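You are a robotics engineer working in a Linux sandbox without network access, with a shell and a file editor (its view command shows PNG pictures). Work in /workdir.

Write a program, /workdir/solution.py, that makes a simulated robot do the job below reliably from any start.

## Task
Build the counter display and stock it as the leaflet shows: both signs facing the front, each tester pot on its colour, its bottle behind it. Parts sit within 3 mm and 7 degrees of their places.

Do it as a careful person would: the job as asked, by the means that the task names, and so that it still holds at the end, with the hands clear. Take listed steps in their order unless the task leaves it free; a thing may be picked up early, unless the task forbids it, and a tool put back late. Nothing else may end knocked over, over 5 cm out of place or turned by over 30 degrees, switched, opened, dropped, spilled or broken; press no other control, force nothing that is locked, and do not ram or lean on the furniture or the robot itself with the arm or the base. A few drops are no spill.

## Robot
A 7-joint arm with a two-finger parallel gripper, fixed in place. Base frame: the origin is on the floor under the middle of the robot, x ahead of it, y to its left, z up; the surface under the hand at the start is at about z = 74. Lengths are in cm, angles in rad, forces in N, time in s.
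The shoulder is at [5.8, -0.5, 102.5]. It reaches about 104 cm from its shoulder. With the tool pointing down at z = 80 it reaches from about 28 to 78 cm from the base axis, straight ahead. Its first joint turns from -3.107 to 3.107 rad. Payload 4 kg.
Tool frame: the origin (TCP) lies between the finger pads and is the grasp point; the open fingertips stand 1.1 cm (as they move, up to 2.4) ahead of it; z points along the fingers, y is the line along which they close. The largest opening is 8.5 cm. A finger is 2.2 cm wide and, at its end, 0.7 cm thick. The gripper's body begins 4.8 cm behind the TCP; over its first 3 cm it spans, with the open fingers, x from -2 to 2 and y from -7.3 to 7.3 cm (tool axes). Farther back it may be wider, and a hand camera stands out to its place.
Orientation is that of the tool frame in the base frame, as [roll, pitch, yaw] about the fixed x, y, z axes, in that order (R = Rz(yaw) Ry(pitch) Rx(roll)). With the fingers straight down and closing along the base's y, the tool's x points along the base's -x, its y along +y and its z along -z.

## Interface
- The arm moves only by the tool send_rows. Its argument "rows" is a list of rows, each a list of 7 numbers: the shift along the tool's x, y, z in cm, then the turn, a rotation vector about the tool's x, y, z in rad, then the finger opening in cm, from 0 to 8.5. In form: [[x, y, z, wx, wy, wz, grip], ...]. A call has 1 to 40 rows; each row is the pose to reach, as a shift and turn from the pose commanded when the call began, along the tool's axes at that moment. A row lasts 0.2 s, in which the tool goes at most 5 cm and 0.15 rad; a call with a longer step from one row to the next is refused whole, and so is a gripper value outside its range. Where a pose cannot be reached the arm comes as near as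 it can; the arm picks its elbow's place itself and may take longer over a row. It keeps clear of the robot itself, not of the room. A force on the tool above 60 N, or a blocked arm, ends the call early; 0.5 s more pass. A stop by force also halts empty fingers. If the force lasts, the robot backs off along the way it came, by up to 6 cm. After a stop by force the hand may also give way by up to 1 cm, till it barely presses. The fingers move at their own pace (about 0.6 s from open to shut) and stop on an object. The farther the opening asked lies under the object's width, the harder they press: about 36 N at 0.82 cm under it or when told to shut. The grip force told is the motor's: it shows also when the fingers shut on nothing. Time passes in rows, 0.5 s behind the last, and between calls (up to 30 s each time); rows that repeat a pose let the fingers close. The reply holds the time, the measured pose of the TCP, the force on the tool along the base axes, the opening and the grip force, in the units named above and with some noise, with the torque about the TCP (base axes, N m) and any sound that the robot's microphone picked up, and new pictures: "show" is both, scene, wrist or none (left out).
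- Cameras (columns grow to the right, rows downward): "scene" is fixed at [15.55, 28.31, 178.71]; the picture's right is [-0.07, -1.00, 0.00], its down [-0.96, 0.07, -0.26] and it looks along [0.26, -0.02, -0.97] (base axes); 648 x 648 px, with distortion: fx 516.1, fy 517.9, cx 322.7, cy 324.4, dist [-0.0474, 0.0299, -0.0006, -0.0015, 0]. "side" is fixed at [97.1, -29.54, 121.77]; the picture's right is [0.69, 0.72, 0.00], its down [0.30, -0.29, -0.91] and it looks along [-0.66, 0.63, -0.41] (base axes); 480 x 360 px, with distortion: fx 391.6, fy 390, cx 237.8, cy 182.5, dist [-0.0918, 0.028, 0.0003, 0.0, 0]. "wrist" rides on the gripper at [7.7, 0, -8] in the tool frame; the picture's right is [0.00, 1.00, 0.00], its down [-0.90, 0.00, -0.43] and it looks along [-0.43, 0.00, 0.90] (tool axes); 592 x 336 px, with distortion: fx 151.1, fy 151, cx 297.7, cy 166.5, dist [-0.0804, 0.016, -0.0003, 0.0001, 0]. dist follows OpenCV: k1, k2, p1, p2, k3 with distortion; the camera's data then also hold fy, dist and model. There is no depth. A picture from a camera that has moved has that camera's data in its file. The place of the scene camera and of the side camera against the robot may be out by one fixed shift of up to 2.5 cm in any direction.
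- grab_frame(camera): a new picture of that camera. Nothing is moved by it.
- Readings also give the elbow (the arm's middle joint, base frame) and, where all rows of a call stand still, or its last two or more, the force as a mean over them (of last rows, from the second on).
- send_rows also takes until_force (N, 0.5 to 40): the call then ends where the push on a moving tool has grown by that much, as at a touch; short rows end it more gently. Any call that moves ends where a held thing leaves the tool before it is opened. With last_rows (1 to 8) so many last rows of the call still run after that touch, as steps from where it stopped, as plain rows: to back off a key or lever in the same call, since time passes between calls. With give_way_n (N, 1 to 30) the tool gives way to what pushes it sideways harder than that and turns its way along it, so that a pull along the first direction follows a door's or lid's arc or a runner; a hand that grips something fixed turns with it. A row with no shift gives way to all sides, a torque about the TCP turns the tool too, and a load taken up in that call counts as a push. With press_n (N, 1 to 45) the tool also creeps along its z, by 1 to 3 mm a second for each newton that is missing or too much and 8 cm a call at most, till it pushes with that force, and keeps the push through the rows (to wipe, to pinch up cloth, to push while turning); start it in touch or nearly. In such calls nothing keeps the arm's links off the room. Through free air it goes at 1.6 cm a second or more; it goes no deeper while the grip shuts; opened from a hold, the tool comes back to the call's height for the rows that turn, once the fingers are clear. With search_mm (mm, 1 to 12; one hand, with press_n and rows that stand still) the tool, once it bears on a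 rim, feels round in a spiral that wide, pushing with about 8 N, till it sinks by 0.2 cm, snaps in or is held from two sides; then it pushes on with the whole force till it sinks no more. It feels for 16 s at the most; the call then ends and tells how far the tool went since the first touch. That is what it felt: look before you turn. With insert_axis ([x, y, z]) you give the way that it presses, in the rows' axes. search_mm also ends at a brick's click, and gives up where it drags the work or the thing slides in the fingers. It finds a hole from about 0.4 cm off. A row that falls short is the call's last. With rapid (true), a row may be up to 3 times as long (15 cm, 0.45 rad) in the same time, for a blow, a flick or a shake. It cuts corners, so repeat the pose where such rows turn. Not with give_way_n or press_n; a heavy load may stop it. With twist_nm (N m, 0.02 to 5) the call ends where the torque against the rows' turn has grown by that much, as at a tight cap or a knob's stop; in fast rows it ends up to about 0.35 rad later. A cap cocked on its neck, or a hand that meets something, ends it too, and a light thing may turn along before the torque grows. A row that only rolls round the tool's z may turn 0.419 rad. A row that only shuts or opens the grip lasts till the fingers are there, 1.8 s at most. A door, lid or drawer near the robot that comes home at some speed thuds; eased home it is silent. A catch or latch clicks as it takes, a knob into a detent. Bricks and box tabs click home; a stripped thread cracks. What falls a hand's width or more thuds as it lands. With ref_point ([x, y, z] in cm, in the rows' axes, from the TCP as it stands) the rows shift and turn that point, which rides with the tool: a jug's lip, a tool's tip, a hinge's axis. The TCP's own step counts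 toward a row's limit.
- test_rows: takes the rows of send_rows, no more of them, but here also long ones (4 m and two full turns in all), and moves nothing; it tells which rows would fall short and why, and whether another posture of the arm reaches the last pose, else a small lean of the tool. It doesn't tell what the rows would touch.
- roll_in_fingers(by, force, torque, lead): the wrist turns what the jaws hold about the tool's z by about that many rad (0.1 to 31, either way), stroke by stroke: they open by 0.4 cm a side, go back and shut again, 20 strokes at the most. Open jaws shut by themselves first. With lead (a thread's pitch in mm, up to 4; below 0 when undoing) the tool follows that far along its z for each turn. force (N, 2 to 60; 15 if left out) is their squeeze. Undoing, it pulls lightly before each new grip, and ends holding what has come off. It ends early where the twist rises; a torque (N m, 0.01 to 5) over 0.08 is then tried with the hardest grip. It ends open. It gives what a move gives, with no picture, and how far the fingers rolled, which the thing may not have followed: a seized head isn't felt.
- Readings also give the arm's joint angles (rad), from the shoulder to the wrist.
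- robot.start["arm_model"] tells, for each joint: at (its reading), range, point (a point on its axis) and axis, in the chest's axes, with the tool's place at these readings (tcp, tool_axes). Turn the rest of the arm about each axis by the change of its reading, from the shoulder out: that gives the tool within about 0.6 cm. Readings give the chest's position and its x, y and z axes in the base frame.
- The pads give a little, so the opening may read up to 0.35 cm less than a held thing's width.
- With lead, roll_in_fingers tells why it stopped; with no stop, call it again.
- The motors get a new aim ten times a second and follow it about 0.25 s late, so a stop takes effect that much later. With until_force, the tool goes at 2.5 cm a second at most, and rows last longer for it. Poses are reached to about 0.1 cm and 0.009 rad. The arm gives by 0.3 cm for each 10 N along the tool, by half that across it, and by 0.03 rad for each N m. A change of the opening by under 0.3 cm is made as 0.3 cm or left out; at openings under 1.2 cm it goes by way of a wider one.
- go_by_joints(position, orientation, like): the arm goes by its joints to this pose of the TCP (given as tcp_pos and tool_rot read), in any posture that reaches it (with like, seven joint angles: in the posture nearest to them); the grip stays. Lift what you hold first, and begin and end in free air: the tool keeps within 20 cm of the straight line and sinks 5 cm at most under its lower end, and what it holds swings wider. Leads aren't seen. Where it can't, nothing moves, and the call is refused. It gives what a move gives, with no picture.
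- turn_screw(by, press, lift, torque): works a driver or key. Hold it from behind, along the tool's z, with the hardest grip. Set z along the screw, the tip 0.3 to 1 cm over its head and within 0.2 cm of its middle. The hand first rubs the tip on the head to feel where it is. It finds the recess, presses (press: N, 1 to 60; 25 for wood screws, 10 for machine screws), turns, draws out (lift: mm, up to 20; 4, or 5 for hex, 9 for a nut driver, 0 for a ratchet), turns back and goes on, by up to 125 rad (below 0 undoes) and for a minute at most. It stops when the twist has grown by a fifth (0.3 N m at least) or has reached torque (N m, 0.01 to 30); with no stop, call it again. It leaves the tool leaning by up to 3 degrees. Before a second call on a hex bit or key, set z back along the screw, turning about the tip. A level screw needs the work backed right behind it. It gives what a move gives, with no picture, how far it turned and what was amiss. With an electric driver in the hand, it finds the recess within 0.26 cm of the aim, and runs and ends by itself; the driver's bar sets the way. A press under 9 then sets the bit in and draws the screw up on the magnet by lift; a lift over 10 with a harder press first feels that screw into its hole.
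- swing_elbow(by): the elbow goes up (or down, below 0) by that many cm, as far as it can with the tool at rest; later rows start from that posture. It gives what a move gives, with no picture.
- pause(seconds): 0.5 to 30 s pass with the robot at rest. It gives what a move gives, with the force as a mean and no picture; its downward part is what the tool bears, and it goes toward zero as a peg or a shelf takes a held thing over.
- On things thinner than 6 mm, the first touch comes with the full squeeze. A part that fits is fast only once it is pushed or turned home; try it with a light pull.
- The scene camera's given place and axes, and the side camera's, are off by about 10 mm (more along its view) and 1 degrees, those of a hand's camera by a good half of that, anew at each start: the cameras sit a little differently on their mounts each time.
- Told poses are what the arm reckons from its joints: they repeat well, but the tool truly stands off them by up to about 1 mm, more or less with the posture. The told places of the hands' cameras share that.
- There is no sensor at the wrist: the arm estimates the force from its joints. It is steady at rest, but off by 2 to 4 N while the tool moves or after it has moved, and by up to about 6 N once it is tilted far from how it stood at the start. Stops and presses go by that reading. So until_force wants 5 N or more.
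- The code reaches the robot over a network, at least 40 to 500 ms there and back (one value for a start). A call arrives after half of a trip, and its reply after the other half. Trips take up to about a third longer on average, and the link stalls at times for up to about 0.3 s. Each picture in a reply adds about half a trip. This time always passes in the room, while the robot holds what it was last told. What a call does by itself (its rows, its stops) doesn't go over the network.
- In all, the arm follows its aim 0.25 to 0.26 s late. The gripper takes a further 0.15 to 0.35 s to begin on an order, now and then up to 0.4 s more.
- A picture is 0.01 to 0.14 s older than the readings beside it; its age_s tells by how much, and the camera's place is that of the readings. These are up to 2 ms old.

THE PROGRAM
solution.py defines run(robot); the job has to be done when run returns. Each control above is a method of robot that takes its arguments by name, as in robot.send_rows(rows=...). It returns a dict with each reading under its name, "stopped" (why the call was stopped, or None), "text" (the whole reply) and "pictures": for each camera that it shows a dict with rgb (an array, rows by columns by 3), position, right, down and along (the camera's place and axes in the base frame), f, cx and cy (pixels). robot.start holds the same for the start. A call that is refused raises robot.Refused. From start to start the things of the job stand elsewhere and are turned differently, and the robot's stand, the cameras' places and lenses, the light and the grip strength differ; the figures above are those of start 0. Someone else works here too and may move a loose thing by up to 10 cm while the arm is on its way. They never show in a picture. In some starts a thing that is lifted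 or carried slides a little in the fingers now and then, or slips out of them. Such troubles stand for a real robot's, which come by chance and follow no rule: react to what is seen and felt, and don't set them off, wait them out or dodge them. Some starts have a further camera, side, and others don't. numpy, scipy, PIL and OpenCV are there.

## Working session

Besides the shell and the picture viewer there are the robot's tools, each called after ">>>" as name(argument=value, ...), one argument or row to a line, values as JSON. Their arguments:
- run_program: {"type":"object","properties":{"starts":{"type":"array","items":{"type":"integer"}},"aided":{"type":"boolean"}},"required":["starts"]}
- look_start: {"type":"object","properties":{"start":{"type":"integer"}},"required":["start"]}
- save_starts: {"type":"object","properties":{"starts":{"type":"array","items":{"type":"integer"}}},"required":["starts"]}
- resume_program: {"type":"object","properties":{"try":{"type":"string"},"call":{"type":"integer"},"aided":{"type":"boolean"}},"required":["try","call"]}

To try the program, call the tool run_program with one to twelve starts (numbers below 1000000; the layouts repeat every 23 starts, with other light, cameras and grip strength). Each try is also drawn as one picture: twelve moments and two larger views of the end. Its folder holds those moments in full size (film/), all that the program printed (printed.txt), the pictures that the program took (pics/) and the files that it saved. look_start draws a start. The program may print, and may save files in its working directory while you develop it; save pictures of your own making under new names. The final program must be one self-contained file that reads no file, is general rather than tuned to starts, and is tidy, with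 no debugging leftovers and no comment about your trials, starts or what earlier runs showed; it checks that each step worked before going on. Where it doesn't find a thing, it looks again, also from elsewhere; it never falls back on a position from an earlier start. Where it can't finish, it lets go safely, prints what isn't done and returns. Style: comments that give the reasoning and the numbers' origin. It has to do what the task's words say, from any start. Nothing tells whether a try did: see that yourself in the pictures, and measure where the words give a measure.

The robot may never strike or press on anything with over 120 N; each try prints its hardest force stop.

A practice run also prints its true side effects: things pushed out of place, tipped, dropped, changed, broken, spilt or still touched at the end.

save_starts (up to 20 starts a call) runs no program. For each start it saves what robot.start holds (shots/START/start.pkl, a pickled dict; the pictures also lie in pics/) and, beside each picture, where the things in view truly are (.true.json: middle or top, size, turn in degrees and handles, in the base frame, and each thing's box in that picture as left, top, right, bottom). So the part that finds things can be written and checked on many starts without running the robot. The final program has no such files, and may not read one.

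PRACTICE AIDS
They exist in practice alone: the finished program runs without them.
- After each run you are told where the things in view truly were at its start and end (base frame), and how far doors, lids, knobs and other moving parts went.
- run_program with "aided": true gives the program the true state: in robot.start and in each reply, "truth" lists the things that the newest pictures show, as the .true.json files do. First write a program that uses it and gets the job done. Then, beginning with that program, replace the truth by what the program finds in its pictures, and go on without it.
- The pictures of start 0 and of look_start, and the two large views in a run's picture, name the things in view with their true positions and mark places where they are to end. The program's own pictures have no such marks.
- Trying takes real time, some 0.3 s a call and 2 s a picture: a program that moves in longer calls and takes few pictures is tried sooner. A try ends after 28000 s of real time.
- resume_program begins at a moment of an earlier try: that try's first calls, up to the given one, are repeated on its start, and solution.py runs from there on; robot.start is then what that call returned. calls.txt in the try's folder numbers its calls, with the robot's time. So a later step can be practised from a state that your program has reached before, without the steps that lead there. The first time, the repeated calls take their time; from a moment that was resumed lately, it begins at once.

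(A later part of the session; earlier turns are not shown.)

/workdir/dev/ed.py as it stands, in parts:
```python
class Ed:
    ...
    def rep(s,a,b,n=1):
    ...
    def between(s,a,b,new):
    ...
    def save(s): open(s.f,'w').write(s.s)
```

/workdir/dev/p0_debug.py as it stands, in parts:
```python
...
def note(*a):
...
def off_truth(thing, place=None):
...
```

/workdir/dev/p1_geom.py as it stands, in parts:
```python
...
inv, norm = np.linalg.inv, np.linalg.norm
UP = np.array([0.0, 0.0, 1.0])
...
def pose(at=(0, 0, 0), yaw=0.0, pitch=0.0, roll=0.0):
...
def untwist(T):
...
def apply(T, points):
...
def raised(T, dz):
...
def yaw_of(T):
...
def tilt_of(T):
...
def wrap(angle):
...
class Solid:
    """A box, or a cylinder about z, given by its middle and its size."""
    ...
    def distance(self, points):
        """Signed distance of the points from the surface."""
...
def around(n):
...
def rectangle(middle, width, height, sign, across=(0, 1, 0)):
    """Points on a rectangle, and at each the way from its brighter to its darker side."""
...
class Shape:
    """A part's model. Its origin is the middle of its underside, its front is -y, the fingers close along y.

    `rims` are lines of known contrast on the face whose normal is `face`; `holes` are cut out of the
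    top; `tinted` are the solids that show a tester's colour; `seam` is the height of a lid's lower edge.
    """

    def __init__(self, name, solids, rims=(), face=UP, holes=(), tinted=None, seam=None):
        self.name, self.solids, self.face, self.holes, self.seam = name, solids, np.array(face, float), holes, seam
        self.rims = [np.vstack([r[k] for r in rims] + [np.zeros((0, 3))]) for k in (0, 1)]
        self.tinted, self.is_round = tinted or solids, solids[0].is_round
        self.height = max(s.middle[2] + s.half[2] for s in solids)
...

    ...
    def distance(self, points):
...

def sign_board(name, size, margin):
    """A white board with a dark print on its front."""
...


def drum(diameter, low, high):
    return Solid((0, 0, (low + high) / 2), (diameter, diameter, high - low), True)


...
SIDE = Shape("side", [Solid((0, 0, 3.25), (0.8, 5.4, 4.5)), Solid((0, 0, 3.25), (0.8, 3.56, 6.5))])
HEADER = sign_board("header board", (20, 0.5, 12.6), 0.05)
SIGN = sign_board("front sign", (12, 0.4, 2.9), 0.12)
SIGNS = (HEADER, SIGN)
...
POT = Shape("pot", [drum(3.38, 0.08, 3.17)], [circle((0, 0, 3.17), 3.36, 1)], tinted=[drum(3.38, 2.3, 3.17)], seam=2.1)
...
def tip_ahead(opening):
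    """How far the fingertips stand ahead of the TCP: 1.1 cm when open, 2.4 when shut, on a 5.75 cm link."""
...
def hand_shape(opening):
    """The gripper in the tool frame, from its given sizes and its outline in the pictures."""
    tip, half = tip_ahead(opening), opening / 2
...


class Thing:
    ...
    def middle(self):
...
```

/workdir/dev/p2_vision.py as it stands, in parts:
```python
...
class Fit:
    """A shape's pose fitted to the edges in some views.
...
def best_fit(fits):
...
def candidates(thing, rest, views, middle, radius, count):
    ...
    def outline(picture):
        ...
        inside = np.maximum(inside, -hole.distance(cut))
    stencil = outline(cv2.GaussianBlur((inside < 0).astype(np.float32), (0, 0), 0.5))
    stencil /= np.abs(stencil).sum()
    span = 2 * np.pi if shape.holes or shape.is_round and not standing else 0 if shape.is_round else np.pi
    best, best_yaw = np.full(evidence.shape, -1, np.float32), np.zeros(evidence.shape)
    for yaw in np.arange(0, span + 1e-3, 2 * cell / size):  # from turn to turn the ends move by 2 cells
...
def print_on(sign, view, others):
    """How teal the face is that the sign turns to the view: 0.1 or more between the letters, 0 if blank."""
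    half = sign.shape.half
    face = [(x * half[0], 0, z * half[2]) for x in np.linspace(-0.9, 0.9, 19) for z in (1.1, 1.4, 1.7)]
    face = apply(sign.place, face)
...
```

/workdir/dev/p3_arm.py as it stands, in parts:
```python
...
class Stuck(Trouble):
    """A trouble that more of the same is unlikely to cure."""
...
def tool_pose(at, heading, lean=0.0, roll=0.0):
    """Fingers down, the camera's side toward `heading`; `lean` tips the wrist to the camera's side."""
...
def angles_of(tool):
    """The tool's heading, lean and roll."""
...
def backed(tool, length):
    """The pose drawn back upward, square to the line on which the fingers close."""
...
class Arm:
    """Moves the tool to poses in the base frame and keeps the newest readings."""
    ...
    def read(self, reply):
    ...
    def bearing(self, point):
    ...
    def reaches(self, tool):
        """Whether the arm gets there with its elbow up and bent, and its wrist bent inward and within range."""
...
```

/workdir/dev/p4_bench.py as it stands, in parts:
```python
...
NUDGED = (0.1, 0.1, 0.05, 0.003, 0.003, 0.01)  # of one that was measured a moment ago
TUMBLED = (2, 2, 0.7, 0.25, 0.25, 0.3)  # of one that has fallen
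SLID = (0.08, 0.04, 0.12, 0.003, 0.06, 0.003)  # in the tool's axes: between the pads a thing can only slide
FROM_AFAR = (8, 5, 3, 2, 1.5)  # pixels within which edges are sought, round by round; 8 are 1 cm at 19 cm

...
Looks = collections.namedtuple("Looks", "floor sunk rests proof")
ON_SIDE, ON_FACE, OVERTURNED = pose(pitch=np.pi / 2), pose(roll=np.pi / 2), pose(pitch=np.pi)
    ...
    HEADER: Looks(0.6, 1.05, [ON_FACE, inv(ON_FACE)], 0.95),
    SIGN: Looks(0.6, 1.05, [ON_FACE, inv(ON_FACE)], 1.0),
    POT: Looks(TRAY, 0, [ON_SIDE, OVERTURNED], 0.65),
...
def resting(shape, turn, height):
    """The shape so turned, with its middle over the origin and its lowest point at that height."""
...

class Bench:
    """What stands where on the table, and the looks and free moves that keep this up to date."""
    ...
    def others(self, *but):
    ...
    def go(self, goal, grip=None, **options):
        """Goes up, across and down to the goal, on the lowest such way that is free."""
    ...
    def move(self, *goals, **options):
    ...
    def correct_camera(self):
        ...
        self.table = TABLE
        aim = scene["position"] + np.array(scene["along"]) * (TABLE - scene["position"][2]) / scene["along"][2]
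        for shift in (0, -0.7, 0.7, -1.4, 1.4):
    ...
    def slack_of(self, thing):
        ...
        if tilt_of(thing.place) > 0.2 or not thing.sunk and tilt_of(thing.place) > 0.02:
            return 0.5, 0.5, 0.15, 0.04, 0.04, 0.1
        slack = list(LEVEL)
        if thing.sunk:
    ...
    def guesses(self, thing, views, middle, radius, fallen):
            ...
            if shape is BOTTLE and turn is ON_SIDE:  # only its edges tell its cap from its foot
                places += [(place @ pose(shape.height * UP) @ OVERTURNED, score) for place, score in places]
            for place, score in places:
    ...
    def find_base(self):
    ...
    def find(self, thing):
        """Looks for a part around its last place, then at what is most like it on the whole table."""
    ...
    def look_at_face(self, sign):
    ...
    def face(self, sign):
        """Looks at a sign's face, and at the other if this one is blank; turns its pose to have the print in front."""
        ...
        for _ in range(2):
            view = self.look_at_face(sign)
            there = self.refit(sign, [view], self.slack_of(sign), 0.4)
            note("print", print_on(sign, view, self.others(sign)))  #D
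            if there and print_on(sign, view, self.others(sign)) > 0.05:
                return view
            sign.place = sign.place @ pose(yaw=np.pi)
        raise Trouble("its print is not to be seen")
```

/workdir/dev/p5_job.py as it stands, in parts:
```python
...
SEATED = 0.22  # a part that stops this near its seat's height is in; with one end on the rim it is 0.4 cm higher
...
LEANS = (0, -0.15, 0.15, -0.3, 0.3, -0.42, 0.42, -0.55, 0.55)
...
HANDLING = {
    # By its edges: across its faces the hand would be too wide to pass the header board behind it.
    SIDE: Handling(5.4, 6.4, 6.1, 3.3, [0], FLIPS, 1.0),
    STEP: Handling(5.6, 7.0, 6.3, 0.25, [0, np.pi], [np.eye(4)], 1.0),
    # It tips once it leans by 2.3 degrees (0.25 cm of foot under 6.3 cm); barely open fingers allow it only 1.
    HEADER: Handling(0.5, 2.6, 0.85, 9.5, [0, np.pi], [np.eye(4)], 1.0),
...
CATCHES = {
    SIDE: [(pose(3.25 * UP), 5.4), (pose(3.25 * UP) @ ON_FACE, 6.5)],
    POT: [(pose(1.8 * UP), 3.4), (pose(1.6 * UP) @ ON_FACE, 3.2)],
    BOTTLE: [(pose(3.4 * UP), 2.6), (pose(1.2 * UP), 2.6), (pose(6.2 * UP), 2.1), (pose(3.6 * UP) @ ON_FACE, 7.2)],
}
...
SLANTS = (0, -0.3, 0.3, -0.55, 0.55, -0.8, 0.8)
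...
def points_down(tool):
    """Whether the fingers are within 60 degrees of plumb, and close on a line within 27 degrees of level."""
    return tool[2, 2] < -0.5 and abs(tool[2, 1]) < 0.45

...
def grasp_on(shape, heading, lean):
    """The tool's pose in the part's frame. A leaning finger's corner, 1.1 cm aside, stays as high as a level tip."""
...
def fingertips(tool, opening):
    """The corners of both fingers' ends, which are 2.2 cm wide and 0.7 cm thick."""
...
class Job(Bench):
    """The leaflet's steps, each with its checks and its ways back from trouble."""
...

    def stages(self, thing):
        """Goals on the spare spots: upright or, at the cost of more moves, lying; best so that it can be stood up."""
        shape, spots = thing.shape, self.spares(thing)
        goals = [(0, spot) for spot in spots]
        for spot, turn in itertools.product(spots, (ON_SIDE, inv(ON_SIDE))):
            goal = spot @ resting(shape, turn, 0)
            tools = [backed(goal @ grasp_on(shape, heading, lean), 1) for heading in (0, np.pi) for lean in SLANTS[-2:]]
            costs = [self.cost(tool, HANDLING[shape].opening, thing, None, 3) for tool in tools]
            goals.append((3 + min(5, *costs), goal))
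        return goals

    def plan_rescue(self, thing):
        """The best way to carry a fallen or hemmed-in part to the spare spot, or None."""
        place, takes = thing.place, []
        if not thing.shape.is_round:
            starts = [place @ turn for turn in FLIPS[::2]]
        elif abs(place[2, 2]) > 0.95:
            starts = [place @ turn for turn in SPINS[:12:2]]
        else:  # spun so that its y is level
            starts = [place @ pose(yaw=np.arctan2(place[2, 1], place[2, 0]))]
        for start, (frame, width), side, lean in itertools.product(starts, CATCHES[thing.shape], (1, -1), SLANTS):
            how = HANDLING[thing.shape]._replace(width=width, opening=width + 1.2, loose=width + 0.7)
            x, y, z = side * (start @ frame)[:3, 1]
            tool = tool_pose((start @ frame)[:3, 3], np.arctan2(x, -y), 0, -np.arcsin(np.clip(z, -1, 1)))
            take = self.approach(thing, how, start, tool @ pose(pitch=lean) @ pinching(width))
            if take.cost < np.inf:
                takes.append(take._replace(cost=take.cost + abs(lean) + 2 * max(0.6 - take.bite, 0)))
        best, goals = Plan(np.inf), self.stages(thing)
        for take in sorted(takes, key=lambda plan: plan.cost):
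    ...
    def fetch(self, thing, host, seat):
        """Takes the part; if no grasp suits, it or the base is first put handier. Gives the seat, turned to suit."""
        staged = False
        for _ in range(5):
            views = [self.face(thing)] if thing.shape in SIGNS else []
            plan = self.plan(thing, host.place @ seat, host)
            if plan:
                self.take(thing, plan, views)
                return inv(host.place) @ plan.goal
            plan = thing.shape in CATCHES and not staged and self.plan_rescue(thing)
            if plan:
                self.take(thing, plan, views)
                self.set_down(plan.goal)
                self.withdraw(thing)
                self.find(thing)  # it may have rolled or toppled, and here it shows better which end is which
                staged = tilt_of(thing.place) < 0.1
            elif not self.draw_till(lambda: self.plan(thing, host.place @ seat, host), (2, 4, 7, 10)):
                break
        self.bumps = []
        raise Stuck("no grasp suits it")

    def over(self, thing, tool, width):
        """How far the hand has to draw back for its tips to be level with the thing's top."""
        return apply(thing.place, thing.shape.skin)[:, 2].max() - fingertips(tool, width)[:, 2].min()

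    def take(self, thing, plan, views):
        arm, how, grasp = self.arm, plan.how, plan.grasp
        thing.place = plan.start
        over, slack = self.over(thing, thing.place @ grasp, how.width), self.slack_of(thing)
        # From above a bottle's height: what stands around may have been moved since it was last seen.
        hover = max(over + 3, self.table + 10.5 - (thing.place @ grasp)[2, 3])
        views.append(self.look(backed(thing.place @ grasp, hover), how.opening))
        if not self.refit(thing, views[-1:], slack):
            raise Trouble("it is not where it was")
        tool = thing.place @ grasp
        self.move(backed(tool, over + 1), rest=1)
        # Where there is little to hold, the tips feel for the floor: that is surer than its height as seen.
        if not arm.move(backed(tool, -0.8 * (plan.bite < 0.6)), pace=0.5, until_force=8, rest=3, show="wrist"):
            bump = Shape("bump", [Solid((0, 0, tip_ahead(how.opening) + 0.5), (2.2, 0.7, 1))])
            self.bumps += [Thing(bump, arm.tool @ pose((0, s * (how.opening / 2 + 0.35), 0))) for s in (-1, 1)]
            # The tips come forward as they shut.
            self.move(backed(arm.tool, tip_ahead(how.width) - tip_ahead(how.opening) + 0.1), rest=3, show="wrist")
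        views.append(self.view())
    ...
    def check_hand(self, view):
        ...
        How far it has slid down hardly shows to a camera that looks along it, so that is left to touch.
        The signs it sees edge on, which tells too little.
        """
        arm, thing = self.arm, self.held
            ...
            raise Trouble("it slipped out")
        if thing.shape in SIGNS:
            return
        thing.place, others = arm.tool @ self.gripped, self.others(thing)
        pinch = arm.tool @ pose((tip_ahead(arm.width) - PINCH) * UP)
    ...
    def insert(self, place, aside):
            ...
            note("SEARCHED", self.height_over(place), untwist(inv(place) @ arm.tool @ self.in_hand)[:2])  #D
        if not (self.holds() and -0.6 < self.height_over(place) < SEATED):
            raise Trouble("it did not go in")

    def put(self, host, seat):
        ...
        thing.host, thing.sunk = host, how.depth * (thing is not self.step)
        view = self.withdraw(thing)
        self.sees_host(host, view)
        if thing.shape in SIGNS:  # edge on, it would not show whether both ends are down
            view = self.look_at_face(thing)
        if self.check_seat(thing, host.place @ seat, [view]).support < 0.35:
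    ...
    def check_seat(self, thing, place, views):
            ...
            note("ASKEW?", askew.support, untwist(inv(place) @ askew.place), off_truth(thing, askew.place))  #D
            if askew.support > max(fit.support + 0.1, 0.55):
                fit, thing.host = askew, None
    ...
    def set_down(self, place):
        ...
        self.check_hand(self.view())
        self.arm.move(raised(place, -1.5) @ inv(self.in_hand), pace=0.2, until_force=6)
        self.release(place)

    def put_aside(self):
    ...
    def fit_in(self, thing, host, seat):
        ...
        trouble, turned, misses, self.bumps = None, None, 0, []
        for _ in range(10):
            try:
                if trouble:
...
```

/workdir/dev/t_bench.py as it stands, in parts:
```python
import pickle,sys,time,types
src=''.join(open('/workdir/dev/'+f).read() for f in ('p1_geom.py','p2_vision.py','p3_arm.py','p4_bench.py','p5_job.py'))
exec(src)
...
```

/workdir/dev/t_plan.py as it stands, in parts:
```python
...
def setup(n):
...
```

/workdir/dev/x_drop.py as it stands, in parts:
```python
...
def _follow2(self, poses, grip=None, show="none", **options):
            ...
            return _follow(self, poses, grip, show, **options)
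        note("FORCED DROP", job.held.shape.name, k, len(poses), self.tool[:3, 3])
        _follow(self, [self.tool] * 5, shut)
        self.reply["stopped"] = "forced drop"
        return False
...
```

View /tmp/a.png

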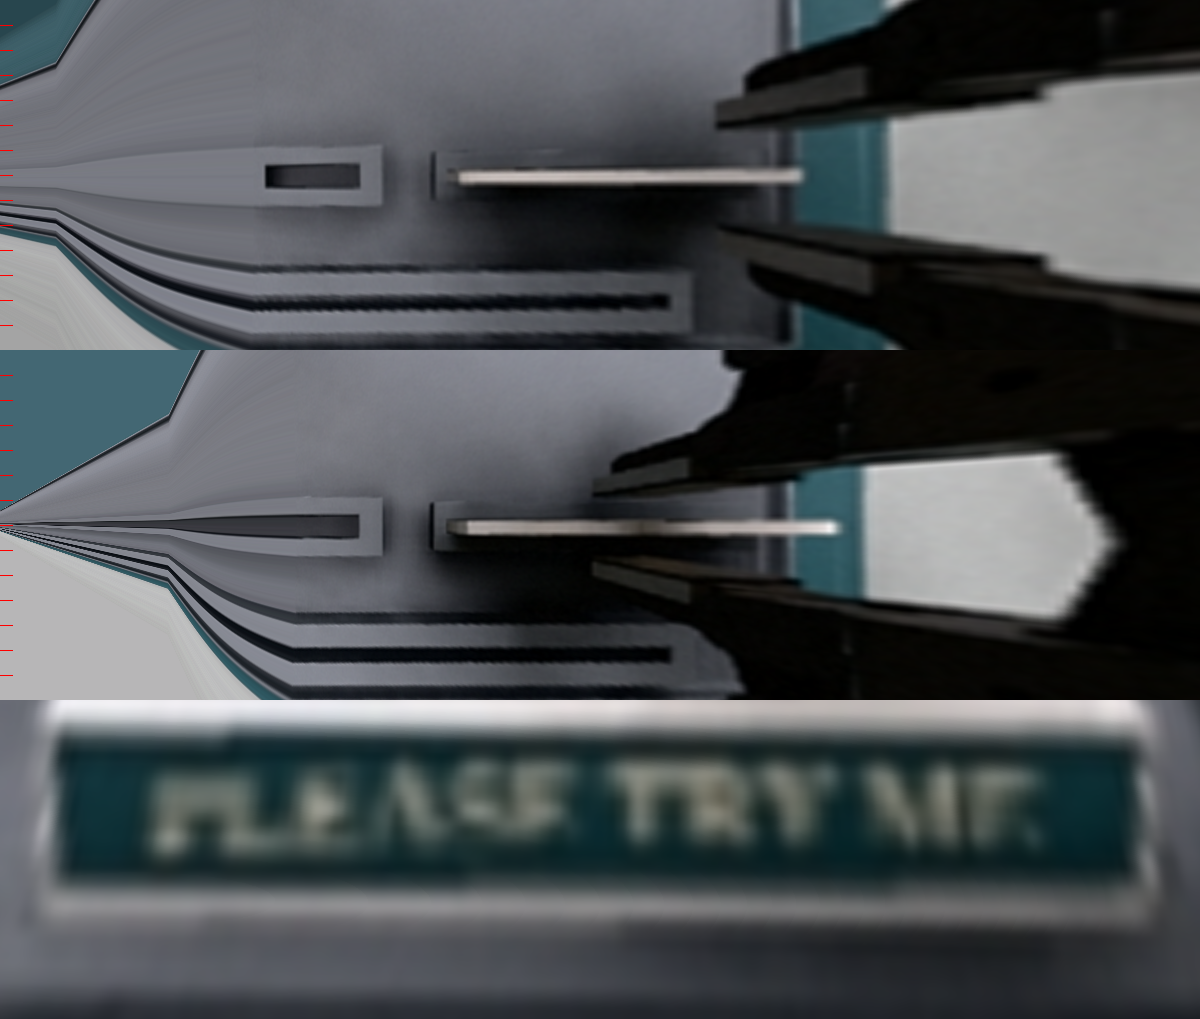

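```bash
cd /workdir/dev; for r in 020* ; do :; done; cd ../runs; cat 020_start3*/log.txt | awk '/^DOWN/{d=1} d&&/^fit base/{print $4; d=0}' | sort -n | head -12 | tr '\n' ' '; cd ../dev; python3 - <<'E'
from ed import Ed
e=Ed('p1_geom.py')
e.rep('''    `rims` are lines of known contrast on the face whose normal is `face`; `holes` are cut out of the
    top; `tinted` are the solids that show a tester's colour; `seam` is the height of a lid's lower edge.
    """

    def __init__(self, name, solids, rims=(), face=UP, holes=(), tinted=None, seam=None):
''','''    `rims` are lines of known contrast on the face whose normal is `face`; `holes` are cut out of the top; `tinted`
    are the solids that show a tester's colour; `dark` is a sign's print; `seam` is the height of a lid's lower edge.
    """

    def __init__(self, name, solids, rims=(), face=UP, holes=(), tinted=None, dark=None, seam=None):
''')
e.rep("self.tinted, self.is_round = tinted or solids, solids[0].is_round","self.tinted, self.dark, self.is_round = tinted or solids, dark, solids[0].is_round")
e.between('def sign_board','def drum','''def sign_board(name, size, margin, foot):
    """A white board with a dark print on its front, which leaves a margin, and a wider one at its foot."""
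    length, thickness, height = size
    dark = Solid((0, -thickness / 2, (foot + height - margin) / 2), (length - 2 * margin, 0.1, height - margin - foot))
    rim = rectangle(dark.middle, *2 * dark.half[::2], -1, UP)
    return Shape(name, [Solid((0, 0, height / 2), size)], [rim], face=(0, -1, 0), dark=dark)


''')
e.rep('(20, 0.5, 12.6), 0.05)','(20, 0.5, 12.6), 0.05, 0.05)')
e.rep('(12, 0.4, 2.9), 0.12)','(12, 0.4, 2.9), 0.12, 1.15)')
e.save()

e=Ed('p2_vision.py')
e.rep('''    stencil = outline(cv2.GaussianBlur((inside < 0).astype(np.float32), (0, 0), 0.5))
''','''    stencil = (inside < 0).astype(np.float32)
    printed = shape.dark and rest[2, :3] @ shape.face > 0.5
    if printed:  # the print is darker than the table, and about as dark as the mat
        stencil[shape.dark.distance(cut) < 0] = -0.5
    stencil = outline(cv2.GaussianBlur(stencil, (0, 0), 0.5))
''')
e.rep('''    span = 2 * np.pi if shape.holes or shape.is_round and not standing else 0 if shape.is_round else np.pi
''','''    lopsided = shape.holes or printed or shape.is_round and not standing
    span = 2 * np.pi if lopsided else 0 if shape.is_round else np.pi
''')
e.rep('''    """How teal the face is that the sign turns to the view: 0.1 or more between the letters, 0 if blank."""''','''    """How teal the upper third of the sign is in the view: 0.1 or more between the letters, 0 if blank."""''')
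e.rep("for z in (1.1, 1.4, 1.7)]","for z in (1.4, 1.6, 1.8)]")
e.save()

e=Ed('p4_bench.py')
e.rep("SIGN: Looks(0.6, 1.05, [ON_FACE, inv(ON_FACE)], 1.0),","SIGN: Looks(0.6, 1.05, [ON_FACE, inv(ON_FACE), ON_SIDE], 1.0),")
e.rep('''class Bench:''','''def upside_down(shape):
    return pose(shape.height * UP) @ OVERTURNED


def is_on_end(shape, place):
    return shape is SIGN and abs(place[2, 0]) > 0.7


class Bench:''')
e.rep("(place @ pose(shape.height * UP) @ OVERTURNED, score)","(place @ upside_down(shape), score)")
e.rep('''            view = self.look_at_face(sign)
''','''            view = self.look_at_face(sign)
            if is_on_end(sign.shape, sign.place):
                # Either long edge may be its top, and the holder lets it lean by 0.45 rad about a point in the slot.
                pivot = pose((*sign.middle[:2], self.table + 1.1), np.arctan2(*sign.place[1::-1, 2]))
                places = [pivot @ pose(roll=lean) @ inv(pivot) @ sign.place @ turn
                          for lean in (0, -0.45, 0.45) for turn in (np.eye(4), upside_down(SIGN))]
                fits = [Fit(sign, place, [view], ASKEW, FROM_AFAR, self.others(sign), pivot) for place in places]
                note("on end", np.array([f.support for f in fits]))  #D
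                sign.place = best_fit(fits).place
''')
e.rep('''TUMBLED = (2, 2, 0.7, 0.25, 0.25, 0.3)  # of one that has fallen
''','''TUMBLED = (2, 2, 0.7, 0.25, 0.25, 0.3)  # of one that has fallen
ASKEW = (0.5, 0.5, 0.15, 0.04, 0.04, 0.1)  # of such a one that has been found
''')
e.rep("            return 0.5, 0.5, 0.15, 0.04, 0.04, 0.1\n","            return ASKEW\n")
e.save()

e=Ed('p5_job.py')
e.rep('''    POT: [(pose(1.8 * UP), 3.4)''','''    # By its faces; or by its long edges, aiming at the face that lies on top.
    SIGN: [(pose(2.0 * UP), 0.4), *((pose((x, y, 1.45)) @ ON_FACE, 2.9) for x in (0, -2.5, 2.5) for y in (-0.2, 0.2))],
    POT: [(pose(1.8 * UP), 3.4)''')
e.rep("return tool[2, 2] < -0.5 and abs(tool[2, 1]) < 0.45","return tool[2, 2] < -0.5 and abs(tool[2, 1]) < 0.48")
e.rep("close on a line within 27 degrees of level","close on a line within 29 degrees of level")
e.between('''    def stages(self''','''        for start, (frame, width), side, lean''','''    def stages(self, thing):
        """Goals on the spare spots: upright or, at the cost of more moves, lying; best so that it can be stood up.

        A flat sign is caught by its long edges, and one finger would end up under its foot. So it is first stood
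        on end in a side's empty holder, where it can be taken by its faces.
        """
        shape, spots = thing.shape, self.spares(thing)
        goals = [(0, spot) for spot in spots]
        if shape is SIGN:
            spots = [pose(side.home[:3, 3], yaw_of(side.home) + yaw)
                     for side in self.sides if side.host and side.home is not None for yaw in (-np.pi / 2, np.pi / 2)]
        for spot, turn in itertools.product(spots, (ON_SIDE, inv(ON_SIDE))):
            goal = spot @ resting(shape, turn, 0)
            tools = [backed(goal @ grasp_on(shape, heading, lean), 1) for heading in (0, np.pi) for lean in SLANTS[-2:]]
            costs = [self.cost(tool, HANDLING[shape].opening, thing, None, 3) for tool in tools]
            goals.append((3 + min(5, *costs), goal))
        return goals

    def plan_rescue(self, thing):
        """The best way to carry a fallen or hemmed-in part to the spare spot, or None."""
        place, takes = thing.place, []
        if not thing.shape.is_round:
            starts = [place @ turn for turn in HANDLING[thing.shape].turns[::2]]
        elif abs(place[2, 2]) > 0.95:
            starts = [place @ turn for turn in SPINS[:12:2]]
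        else:  # spun so that its y is level
            starts = [place @ pose(yaw=np.arctan2(place[2, 1], place[2, 0]))]
''')
e.between('''        staged = False
''','''    def over(self''','''        staged = False
        for _ in range(7):
            views = [self.face(thing)] if thing.shape in SIGNS and abs(thing.place[2, 1]) < 0.55 else []
            plan = self.plan(thing, host.place @ seat, host)
            if plan:
                self.take(thing, plan, views)
                return inv(host.place) @ plan.goal
            plan = thing.shape in CATCHES and not staged and self.plan_rescue(thing)
            if plan:
                self.take(thing, plan, views)
                self.set_down(plan.goal)
                self.withdraw(thing)
                if thing.shape is not SIGN:  # it may have rolled or toppled, and shows better here which end is which
                    self.find(thing)
                staged = tilt_of(thing.place) < 0.1
            elif tilt_of(thing.place) > 0.1:
                if not (thing.shape in CATCHES and self.drag(thing)):
                    break
            elif not self.draw_till(lambda: self.plan(thing, host.place @ seat, host), (2, 4, 7, 10)):
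                break
        self.bumps = []
        raise Stuck("no grasp suits it")

    def drag(self, thing):
        """Draws a fallen part to where it has more room, under the shut fingertips. Tells whether they get at it."""
        arm, skin = self.arm, apply(thing.place, thing.shape.skin)
        obstacles = [*self.others(thing), *self.bumps, self.leaflet]
        shift = max(3.5 * around(12), key=lambda shift: sum(min(3, *(t.distance(skin + k * shift).min()
                                                                     for t in obstacles)) for k in (0.2, 0.5, 1)))
        top = np.r_[thing.middle[:2], skin[norm((skin - thing.middle)[:, :2], axis=1) < 1.5, 2].max()]
        tools = [pose(top) @ spin @ tool_pose((0, 0, 0), 0, lean) @ pose(-tip_ahead(0) * UP)
                 for spin in SPINS for lean in LEANS[:5]]
        costs = [sum(self.cost(pose(k * shift + 0.4 * UP) @ tool, 0, thing, None, 4) for k in (0, 1))
                 + tilt_of(tool @ OVERTURNED) for tool in tools]
        note("DRAG", shift, min(costs))  #D
        if min(costs) == np.inf:
            return False
        tool = tools[np.argmin(costs)]
        self.go(raised(tool, 3), 0)
        arm.move(raised(tool, -1.5), pace=0.3, until_force=6)
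        arm.move(pose(shift) @ arm.tool, pace=0.25, press_n=6, insert_axis=(-arm.tool[2, :3]).tolist())
        self.move(raised(arm.tool, 4), pace=1)
        thing.place = pose(shift) @ thing.place
        self.find(thing)
        return True

''')
e.rep('''        The signs it sees edge on, which tells too little.
''','''        A sign that is held by its faces it sees edge on, which tells too little.
''')
e.rep('''        if thing.shape in SIGNS:
            return
''','''        if self.taken.how.width < 1:
            return
''')
e.rep('''        self.arm.move(raised(place, -1.5) @ inv(self.in_hand), pace=0.2, until_force=6)
        self.release(place)
''','''        if is_on_end(self.held.shape, place):
            self.insert(place, place @ pose((0, 0.8, 0)))
        else:
            self.arm.move(raised(place, -1.5) @ inv(self.in_hand), pace=0.2, until_force=6)
        self.release(place)
''')
e.rep('''        if not (self.holds() and -0.6 < self.height_over(place) < SEATED):
''','''        # A sign with one end down stands safely, and its offset shows better once it is let go.
        limit = 0.55 * depth if self.taken.how.width < 1 else SEATED
        if not (self.holds() and -0.6 < self.height_over(place) < limit):
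''')
e.rep('''        view = self.withdraw(thing)
        self.sees_host(host, view)
        if thing.shape in SIGNS''','''        view = self.withdraw(thing)
        if not self.sees_host(host, view, least=0.5):  # a search may have dragged the display along
            self.find_base()
        if thing.shape in SIGNS''')
e.rep("            if askew.support > max(fit.support + 0.1, 0.55):","            if askew.support > max(fit.support + 0.15, 0.55):")
e.rep("        for _ in range(10):\n            try:","        for _ in range(12):\n            try:")
e.save()
E
cat > x_sign.py <<'E'

# ---- practice hook: drop the sign in mid carry, again and again
ROUNDS, QUICK = 3, True
_follow, _init, _fit_in = Arm.follow, Job.__init__, Job.fit_in
def _init2(self, robot):
    _init(self, robot); self.arm.job = self; self.todrop = False
    self.rng = np.random.default_rng(int(abs(robot.start["pictures"]["scene"]["position"][0]) * 1000) + 1)
    if QUICK:
        self.steps = [s for s in self.steps if s[0] not in self.bottles + [self.header]]
def _fit_in2(self, thing, host, seat):
    if thing is not self.sign: return _fit_in(self, thing, host, seat)
    if self.__dict__.get("done"): return "no more"
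    for k in range(ROUNDS):
        if k:  # out of the groove and onto the spare spot
            note("===== again")
            self.take(thing, self.plan(thing, host.place @ seat, host), [self.face(thing)]); self.put_aside()
        self.todrop = True
        why = _fit_in(self, thing, host, seat)
        note("ROUND", k, why, off_truth(thing) if thing.place is not None else "")
        if why: break
    self.done = True
    return why
def _follow2(self, poses, grip=None, show="none", **options):
    job = self.job
    if job.todrop and job.held is job.sign and len(poses) > 8 and not options:
        job.todrop = False; k = int(job.rng.integers(1, min(len(poses) - 2, 33))); shut = self.grip
        rows = [[*untwist(inv(self.tool) @ p).tolist(), shut if i < k else 1.3] for i, p in enumerate((poses + poses[-1:] * 3)[:k + 4])]
        self.read(self.robot.send_rows(rows=rows))
        note("FORCED DROP", job.held.shape.name, k, len(poses), self.tool[:3, 3])
        _follow(self, [self.tool] * 5, shut)
        self.reply["stopped"] = "forced drop"
        return False
    return _follow(self, poses, grip, show, **options)
_build = Job.build
def _build2(self):
    self.right_header = lambda: None
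    return _build(self)
Arm.follow, Job.__init__, Job.fit_in, Job.build = _follow2, _init2, _fit_in2, _build2
E
cat t_resc.py | head -60; cat t_plan3.py | head -50
```

```text
0.23 0.54 0.595 0.637 0.675 0.676 0.715 0.741 0.81 0.825 0.854 0.858 from t_plan import *
# random fallen poses on the open table near the base; how often is there a plan, and how long does it take
def trial(n,seed):
    rng=np.random.default_rng(seed); job=setup(n); k=rng.choice([0,1,4,6,8,9,11,13])
    for thing,host,seat in job.steps[:k]:
        thing.home=thing.place; thing.place=host.place@seat; thing.host=host
    thing,host,seat=job.steps[k]; thing.home=thing.place; thing.sunk=0
    rests=LOOKS[thing.shape].rests; turn=rests[rng.integers(len(rests))]
    for _ in range(500):
        t=rng.uniform(-.1,1); p=thing.home[:3,3]*(1-t)+t*job.base.middle+rng.normal(0,6,3)
        place=pose((p[0],p[1],0),rng.uniform(0,7))@resting(thing.shape,turn,74.0+rng.choice([0,.4]))
        P=apply(place,thing.shape.skin)
        if min(o.distance(P).min() for o in job.others(thing)+[job.leaflet])>0.0: break
    thing.place=place; out=[thing.shape.name,'tilt%d'%np.degrees(tilt_of(place)),'gap%.1f'%min(o.distance(P).min() for o in job.others(thing))]
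    for _ in range(4):
        t0=time.time(); p=job.plan(thing,host.place@seat,host)
        if p: out.append('PLAN %.1f (%.0fs)'%(p.cost,time.time()-t0)); break
        p=job.plan_rescue(thing)
        if not p: out.append('NONE (%.0fs) at %s leaf %.1f base %.1f'%(time.time()-t0,thing.middle.round(1),job.leaflet.distance(thing.middle[None])[0],job.base.distance(thing.middle[None])[0])); break
        tool=p.start@p.grasp; ys=abs(p.grasp[:3,1]).round(2)
        out.append('resc %.1f w%.1f bite%.2f y%s ->%d (%.0fs)'%(p.cost,p.how.width,p.bite,ys,np.degrees(tilt_of(p.goal)),time.time()-t0)); thing.place=p.goal
    return ' '.join(out)
for s in range(int(sys.argv[1]),int(sys.argv[2])): print(s%23,trial(s%23,s),flush=True)
from t_plan import *
def sim3(job,rng,move_base):
    arm=job.arm; out=[]; rooms=[]; arm.reply=dict(arm.reply); rows=[0]
    def move(*goals,grip=None,**k):
        P=arm.path(arm.tool,goals,1.5); op=max(arm.width,grip or 0); rows[0]+=len(arm.path(arm.tool,goals,4,True))
        rooms.append((round(min(job.room(p,op) for p in P),1),job.held.shape.name[:3] if job.held else '-'))
        arm.tool=P[-1]; arm.reply['joint angles']=[0]*6+[arm.winding(arm.tool)]
        if grip is not None: arm.width=grip
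    job.move=move; job.view=lambda:None
    job.draw_base=lambda L:(job.relocate(job.base,pose(-L*job.away)@job.base.place),out.append('DRAW%.1f'%L))
    job.header.place=job.header.place@pose(roll=rng.choice([-.06,0,.06])); job.sign.place=job.sign.place@pose(roll=rng.choice([-.17,0,.17]))
    for s in job.sides: s.place=s.place@pose(pitch=rng.choice([-.05,0,.05]))
    if move_base:
        for _ in range(200):
            a=rng.uniform(0,7); sh=np.array([np.cos(a),np.sin(a),0])*rng.uniform(3,10); new=pose(sh)@job.base.place@pose(yaw=rng.uniform(-.2,.2))
            P=apply(new,BASE.skin)
            if min(t.distance(P).min() for t in job.parts)>2.5 and job.leaflet.distance(P).min()>0: job.base.place=new; out.append('moved %.0f'%(sh@job.away)); break
    job.look_over(arm.bearing(job.base.middle))
    for thing,host,seat in job.steps:
        how=HANDLING[thing.shape]; name=thing.shape.name[:3]
        try:
            job.make_room()
            if thing.shape in(HEADER,SIGN):
                s=thing; job.look_at(s.middle+.2*s.shape.height*UP,yaw_of(s.place)-np.pi/2,.55,16)
            p=job.plan(thing,host.place@seat,host)
            if not p and job.draw_till(lambda:job.plan(thing,host.place@seat,host),(2,4,7,10)): p=job.plan(thing,host.place@seat,host)
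            if not p: raise Trouble('NONE')
            if p.cost>3.5: out.append('%s%.1f'%(name,p.cost))
            thing.place=p.start; g=p.start@p.grasp; over=job.over(thing,g,how.width)
            job.go(backed(g,max(over+3,job.table+10.5-g[2,3])),how.opening)
            arm.tool=backed(g,2.5); arm.width=how.width; job.held=thing; job.in_hand=inv(p.grasp); thing.home=p.start
            job.go(job.holding_at(p.goal,how.depth+3.5))
            thing.place=p.goal; job.held=None; arm.tool=p.goal@p.grasp; arm.width=how.loose
            arm.tool=arm.within_reach(backed(arm.tool,job.over(thing,arm.tool,arm.width)+2))
        except Trouble as e:
            out.append(name+':'+str(e)); thing.place=host.place@seat; job.held=None; arm.tool=raised(arm.tool,15)
        thing.host=host
    front,middle=yaw_of(job.base.place)-np.pi/2,apply(job.base.place,(0,0,6))
    try:
        for turn in(-.6,.6): job.look_at(middle,front+turn,.35,22)
        job.look_over(arm.bearing(job.base.middle))
    except Trouble as e: out.append('inspect:'+str(e))
    return ' '.join(out)+' rooms '+' '.join('%s%.1f'%(n,r) for r,n in sorted(rooms)[:3])+' rows %d'%rows[0]
if __name__=='__main__':
    for n in map(int,sys.argv[3:]):
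        t0=time.time(); print(n,sim3(setup(n),np.random.default_rng(n+100*int(sys.argv[1])),int(sys.argv[2])),'%.0fs'%(time.time()-t0),flush=True)
```

```bash
cd /workdir/dev; cat > t_sign.py <<'E'
from t_plan import *
def trial(n,seed):
    rng=np.random.default_rng(seed); job=setup(n)
    for thing,host,seat in job.steps[:14]:
        thing.home=thing.place; thing.place=host.place@seat; thing.host=host
    thing,host,seat=job.steps[14]; thing.home=thing.place; thing.sunk=0
    down=rng.random()<.5; turn=ON_FACE if down else inv(ON_FACE); goal=host.place@seat
    for _ in range(500):
        t=rng.uniform(0,1); p=thing.home[:3,3]*(1-t)+t*goal[:3,3]+rng.normal(0,2,3)
        place=pose((p[0],p[1],0),yaw_of(goal)+rng.choice([0,np.pi])+rng.normal(0,.6))@resting(thing.shape,turn,74.0+rng.choice([0,.4]))
        P=apply(place,thing.shape.skin)
        if min(o.distance(P).min() for o in job.others(thing)+[job.leaflet])>0.0: break
    thing.place=place; out=['gap%.1f'%min(o.distance(P).min() for o in job.others(thing))]; t0=time.time()
    wrong=down and rng.random()<.5
    for _ in range(5):
        p=job.plan(thing,host.place@seat,host)
        if p: out.append('PLAN %.1f'%p.cost); break
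        p=job.plan_rescue(thing)
        if not p: out.append('NONE'); break
        out.append('[%.1f w%.1f b%.2f %.2f>%.2f %s]'%(p.cost,p.how.width,p.bite,angles_of(p.start@p.grasp)[1],angles_of(p.goal@p.grasp)[1],'end' if is_on_end(SIGN,p.goal) else 'up')); thing.place=p.goal
        if is_on_end(SIGN,p.goal):
            if wrong: thing.place=thing.place@upside_down(SIGN); wrong=False; out.append('flip')
            if rng.random()<.4:
                pivot=pose((*thing.middle[:2],job.table+1.1),np.arctan2(*thing.place[1::-1,2])); thing.place=pivot@pose(roll=rng.choice([-.45,.45]))@inv(pivot)@thing.place; out.append('lean')
    return ' '.join(out)+' %.0fs'%(time.time()-t0)
for s in range(int(sys.argv[1]),int(sys.argv[2])): print(s%23,trial(s%23,s),flush=True)
E
export OMP_NUM_THREADS=1; (python3 t_sign.py 0 12 > /tmp/s1.txt 2>&1 &); python3 t_sign.py 12 23 > /tmp/s2.txt 2>&1; sleep 8; cat /tmp/s1.txt /tmp/s2.txt
```

```text
0 gap13.5 [9.7 w2.9 b0.26 -0.55>1.02 end] [8.3 w2.9 b0.80 -0.00>-0.00 end] [1.4 w0.4 b1.26 0.55>-1.02 up] PLAN 1.9 2s
1 gap15.1 [9.7 w2.9 b0.26 0.55>-1.02 end] [8.3 w2.9 b0.80 -0.00>-0.00 end] lean [8.3 w2.9 b0.80 -0.00>-0.45 end] lean [8.3 w2.9 b0.80 -0.00>-0.45 end] [8.3 w2.9 b0.80 -0.00>-0.00 end] lean 2s
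2 gap7.1 [10.1 w2.9 b0.26 -0.55>1.02 end] [8.3 w2.9 b0.80 -0.00>-0.00 end] [8.3 w2.9 b0.80 -0.00>-0.00 end] [8.3 w2.9 b0.80 -0.00>-0.00 end] [8.3 w2.9 b0.80 -0.00>-0.00 end] lean 4s
3 gap6.5 NONE 0s
4 gap9.2 [10.5 w2.9 b0.30 -0.80>0.77 end] [8.3 w2.9 b0.80 -0.00>-0.00 end] [1.2 w0.4 b1.26 0.55>-1.02 up] PLAN 2.0 2s
5 gap9.9 [10.1 w2.9 b0.26 -0.55>1.02 end] [8.3 w2.9 b0.80 -0.00>-0.00 end] [8.3 w2.9 b0.80 -0.00>-0.00 end] [8.3 w2.9 b0.80 -0.00>-0.00 end] lean [2.6 w0.4 b1.13 0.49>-1.02 up] 3s
6 gap15.1 NONE 0s
7 gap1.7 NONE 0s
8 gap2.4 [10.4 w2.9 b0.30 0.80>-0.77 end] flip [1.2 w0.4 b1.26 0.55>-1.02 up] PLAN 1.8 1s
12 gap14.6 NONE 0s
13 gap25.9 [5.1 w2.9 b0.30 -0.80>0.77 end] [1.3 w0.4 b1.26 0.55>-1.02 up] PLAN 2.0 1s
14 gap8.8 [10.1 w2.9 b0.26 0.55>-1.02 end] lean [8.3 w2.9 b0.80 0.00>0.45 end] [8.3 w2.9 b0.80 -0.00>-0.00 end] lean [8.3 w2.9 b0.80 0.00>0.45 end] lean [8.3 w2.9 b0.80 -0.00>-0.45 end] 3s
15 gap1.9 [10.1 w2.9 b0.26 0.55>-1.02 end] lean [2.5 w0.4 b1.21 -0.70>0.77 up] PLAN 2.0 1s
16 gap7.9 NONE 0s
17 gap17.2 [10.1 w2.9 b0.26 -0.55>1.02 end] [1.4 w0.4 b1.26 0.55>-1.02 up] PLAN 2.0 2s
18 gap2.6 NONE 0s
19 gap0.1 NONE 0s
20 gap1.0 [10.4 w2.9 b0.30 0.80>-0.77 end] [1.4 w0.4 b1.26 0.55>-1.02 up] PLAN 1.9 1s
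21 gap12.2 NONE 0s
22 gap18.5 NONE 0s
```

```bash
cd /workdir/dev; cat /tmp/s1.txt | tail -4; cat t_plan.py | head -40
```

```text
8 gap2.4 [10.4 w2.9 b0.30 0.80>-0.77 end] flip [1.2 w0.4 b1.26 0.55>-1.02 up] PLAN 1.8 1s
9 gap17.3 NONE 0s
10 gap13.0 NONE 0s
11 gap3.6 NONE 0s
from t_bench import *
import json,glob,warnings
def layout(n):
    T={}
    for s in (n,n+23):
        for f in sorted(glob.glob(f'/workdir/shots/{s}/pics/*.true.json')):
            d=json.load(open(f))
            for t in [v for v in d.values() if isinstance(v,list)][0]:
                if t['name'] in SH: T.setdefault((t['name'],*np.round(np.array(t['centre'])[:2]/.5)),t)
        break
    return list(T.values())
def setup(n):
    st=pickle.load(open(f'/workdir/shots/{n}/start.pkl','rb')); job=Job(types.SimpleNamespace(start=st)); T=layout(n)
    for shape in (BASE,STEP,HEADER,SIGN,SIDE,POT,BOTTLE):
        ts=[t for t in T if SH[t['name']] is shape]; th=[p for p in [job.base]+job.parts if p.shape is shape]
        if len(ts)!=len(th): print('layout',n,shape.name,len(ts))
        for t,p in zip(ts,th): p.place=truepose(t); p.sunk=LOOKS[shape].sunk if shape is not BASE else 0
    job.strip=pose(job.step.place[:3,3],yaw_of(job.step.place))
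    job.away=job.strip[:3,0]*np.sign(job.strip[:3,0]@(job.base.middle-job.arm.shoulder))
    job.far=max((apply(t.place,t.shape.skin)@job.away).max() for t in (job.base,job.step))+4
    runs=[r for r in sorted(glob.glob('/workdir/runs/01*_start*/dump.pkl')) if int(r.split('start')[1].split('/')[0])%23==n]
    job.find_leaflet(load_run(runs[-1].split('/')[3])[0][:5] if runs else load_run('009_start%d'%n)[0][:5]); return job
def sim(job,shift=None):
    out=[]; job.draw_base=lambda L:(job.relocate(job.base,pose(-L*job.away)@job.base.place),out.append('DRAW%.1f'%L))
    if shift is not None: job.base.place=pose(shift)@job.base.place
    for thing,host,seat in job.steps:
        if thing.place is None: continue
        job.make_room()
        p=job.plan(thing,host.place@seat,host)
        if not p:
            q=next(filter(None,(job.plan(thing,g) for g in job.stages(thing))),None)
            out.append(thing.shape.name[:3]+(':STAGE' if q else ':NONE')); thing.place=host.place@seat
        else:
            out.append('%s%.1f/%.1f'%(thing.shape.name[0],p.cost,angles_of(p.grasp)[1])); thing.place=p.goal
        thing.host=host; thing.home=thing.home if thing.home is not None else (p.start if p else None); thing.sunk=HANDLING[thing.shape].depth
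    return ' '.join(out).replace('/0.0','').replace('/-0.0','')
if __name__=='__main__':
    for n in map(int,sys.argv[1:]):
        t0=time.time(); job=setup(n); print(n,sim(job),'%.0fs'%(time.time()-t0),flush=True)
```

```bash
cd /workdir/dev; cat > /tmp/q.py <<'E'
from t_plan import *
# which leans are reachable at a side's holder, in each direction (0 = wrist away from the robot along the tray)
for n in (0,2,3,6,9,13,21):
    job=setup(n); arm=job.arm; out=[]
    for side in job.sides[:1]:
        p=side.place[:3,3]+[0,0,6]; a0=np.arctan2(job.away[1],job.away[0])
        for d in (0,np.pi/2,np.pi,-np.pi/2):
            ok=[l for l in np.arange(0,1.3,.05) if arm.reaches(tool_pose(p,a0+d,l))]
            out.append('%.2f'%max(ok) if ok else '-')
    print(n,'r %.0f'%norm((p-arm.shoulder)[:2]),'bearing-away %.2f'%wrap(arm.bearing(p)-a0),out,'sides',len([s for s in job.sides if s.place is not None]), np.round([s.place[:3,3] for s in job.sides],1).tolist(), [round(yaw_of(s.place),2) for s in job.sides])
print(arm.wrist_range,arm.upper,arm.fore,arm.hand)
E
python3 - < /tmp/q.py
```

```text
0 r 59 bearing-away 0.55 ['0.45', '0.70', '0.55', '1.20'] sides 2 [[19.8, 57.3, 74.6], [14.5, 52.0, 74.6]] [np.float64(-0.79), np.float64(-0.79)]
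2 r 54 bearing-away 0.40 ['0.60', '1.05', '0.45', '1.25'] sides 2 [[26.9, 50.2, 74.6], [21.6, 44.9, 74.6]] [np.float64(-0.79), np.float64(-0.79)]
3 r 59 bearing-away 0.37 ['0.40', '0.90', '0.50', '1.25'] sides 2 [[30.4, 53.7, 74.6], [25.1, 48.4, 74.6]] [np.float64(-0.79), np.float64(-0.79)]
6 r 61 bearing-away 0.44 ['0.35', '0.65', '0.55', '1.25'] sides 2 [[26.9, 57.3, 74.6], [21.6, 52.0, 74.6]] [np.float64(-0.79), np.float64(-0.79)]
9 r 58 bearing-away 0.66 ['0.55', '0.65', '0.60', '0.90'] sides 2 [[12.7, 57.3, 74.6], [7.4, 52.0, 74.6]] [np.float64(-0.79), np.float64(-0.79)]
13 r 65 bearing-away 0.69 ['0.25', '0.30', '0.70', '0.95'] sides 2 [[12.7, 64.3, 74.6], [7.4, 59.0, 74.6]] [np.float64(-0.79), np.float64(-0.79)]
21 r 50 bearing-away 0.43 ['0.70', '1.15', '0.40', '1.25'] sides 2 [[23.3, 46.7, 74.6], [18.0, 41.4, 74.6]] [np.float64(-0.79), np.float64(-0.79)]
1.92204 42.07959838211387 31.44415048939945 30.980025823100913
```

```bash
cd /workdir/dev; python3 - <<'E'
import cv2,numpy as np,glob
ims=[]
for s in (0,2,3,6,9,13,17,21):
    im=cv2.imread(sorted(glob.glob(f'/workdir/shots/{s}/pics/*scene.png'))[0]); im=cv2.resize(im[60:520,0:520],None,fx=.68,fy=.68,interpolation=cv2.INTER_AREA); cv2.putText(im,str(s),(5,20),0,.7,(0,0,255),2); ims.append(im)
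cv2.imwrite('/tmp/a.png',np.vstack([np.hstack(ims[:4]),np.hstack(ims[4:])]))
E
```

```text
(no output)
```

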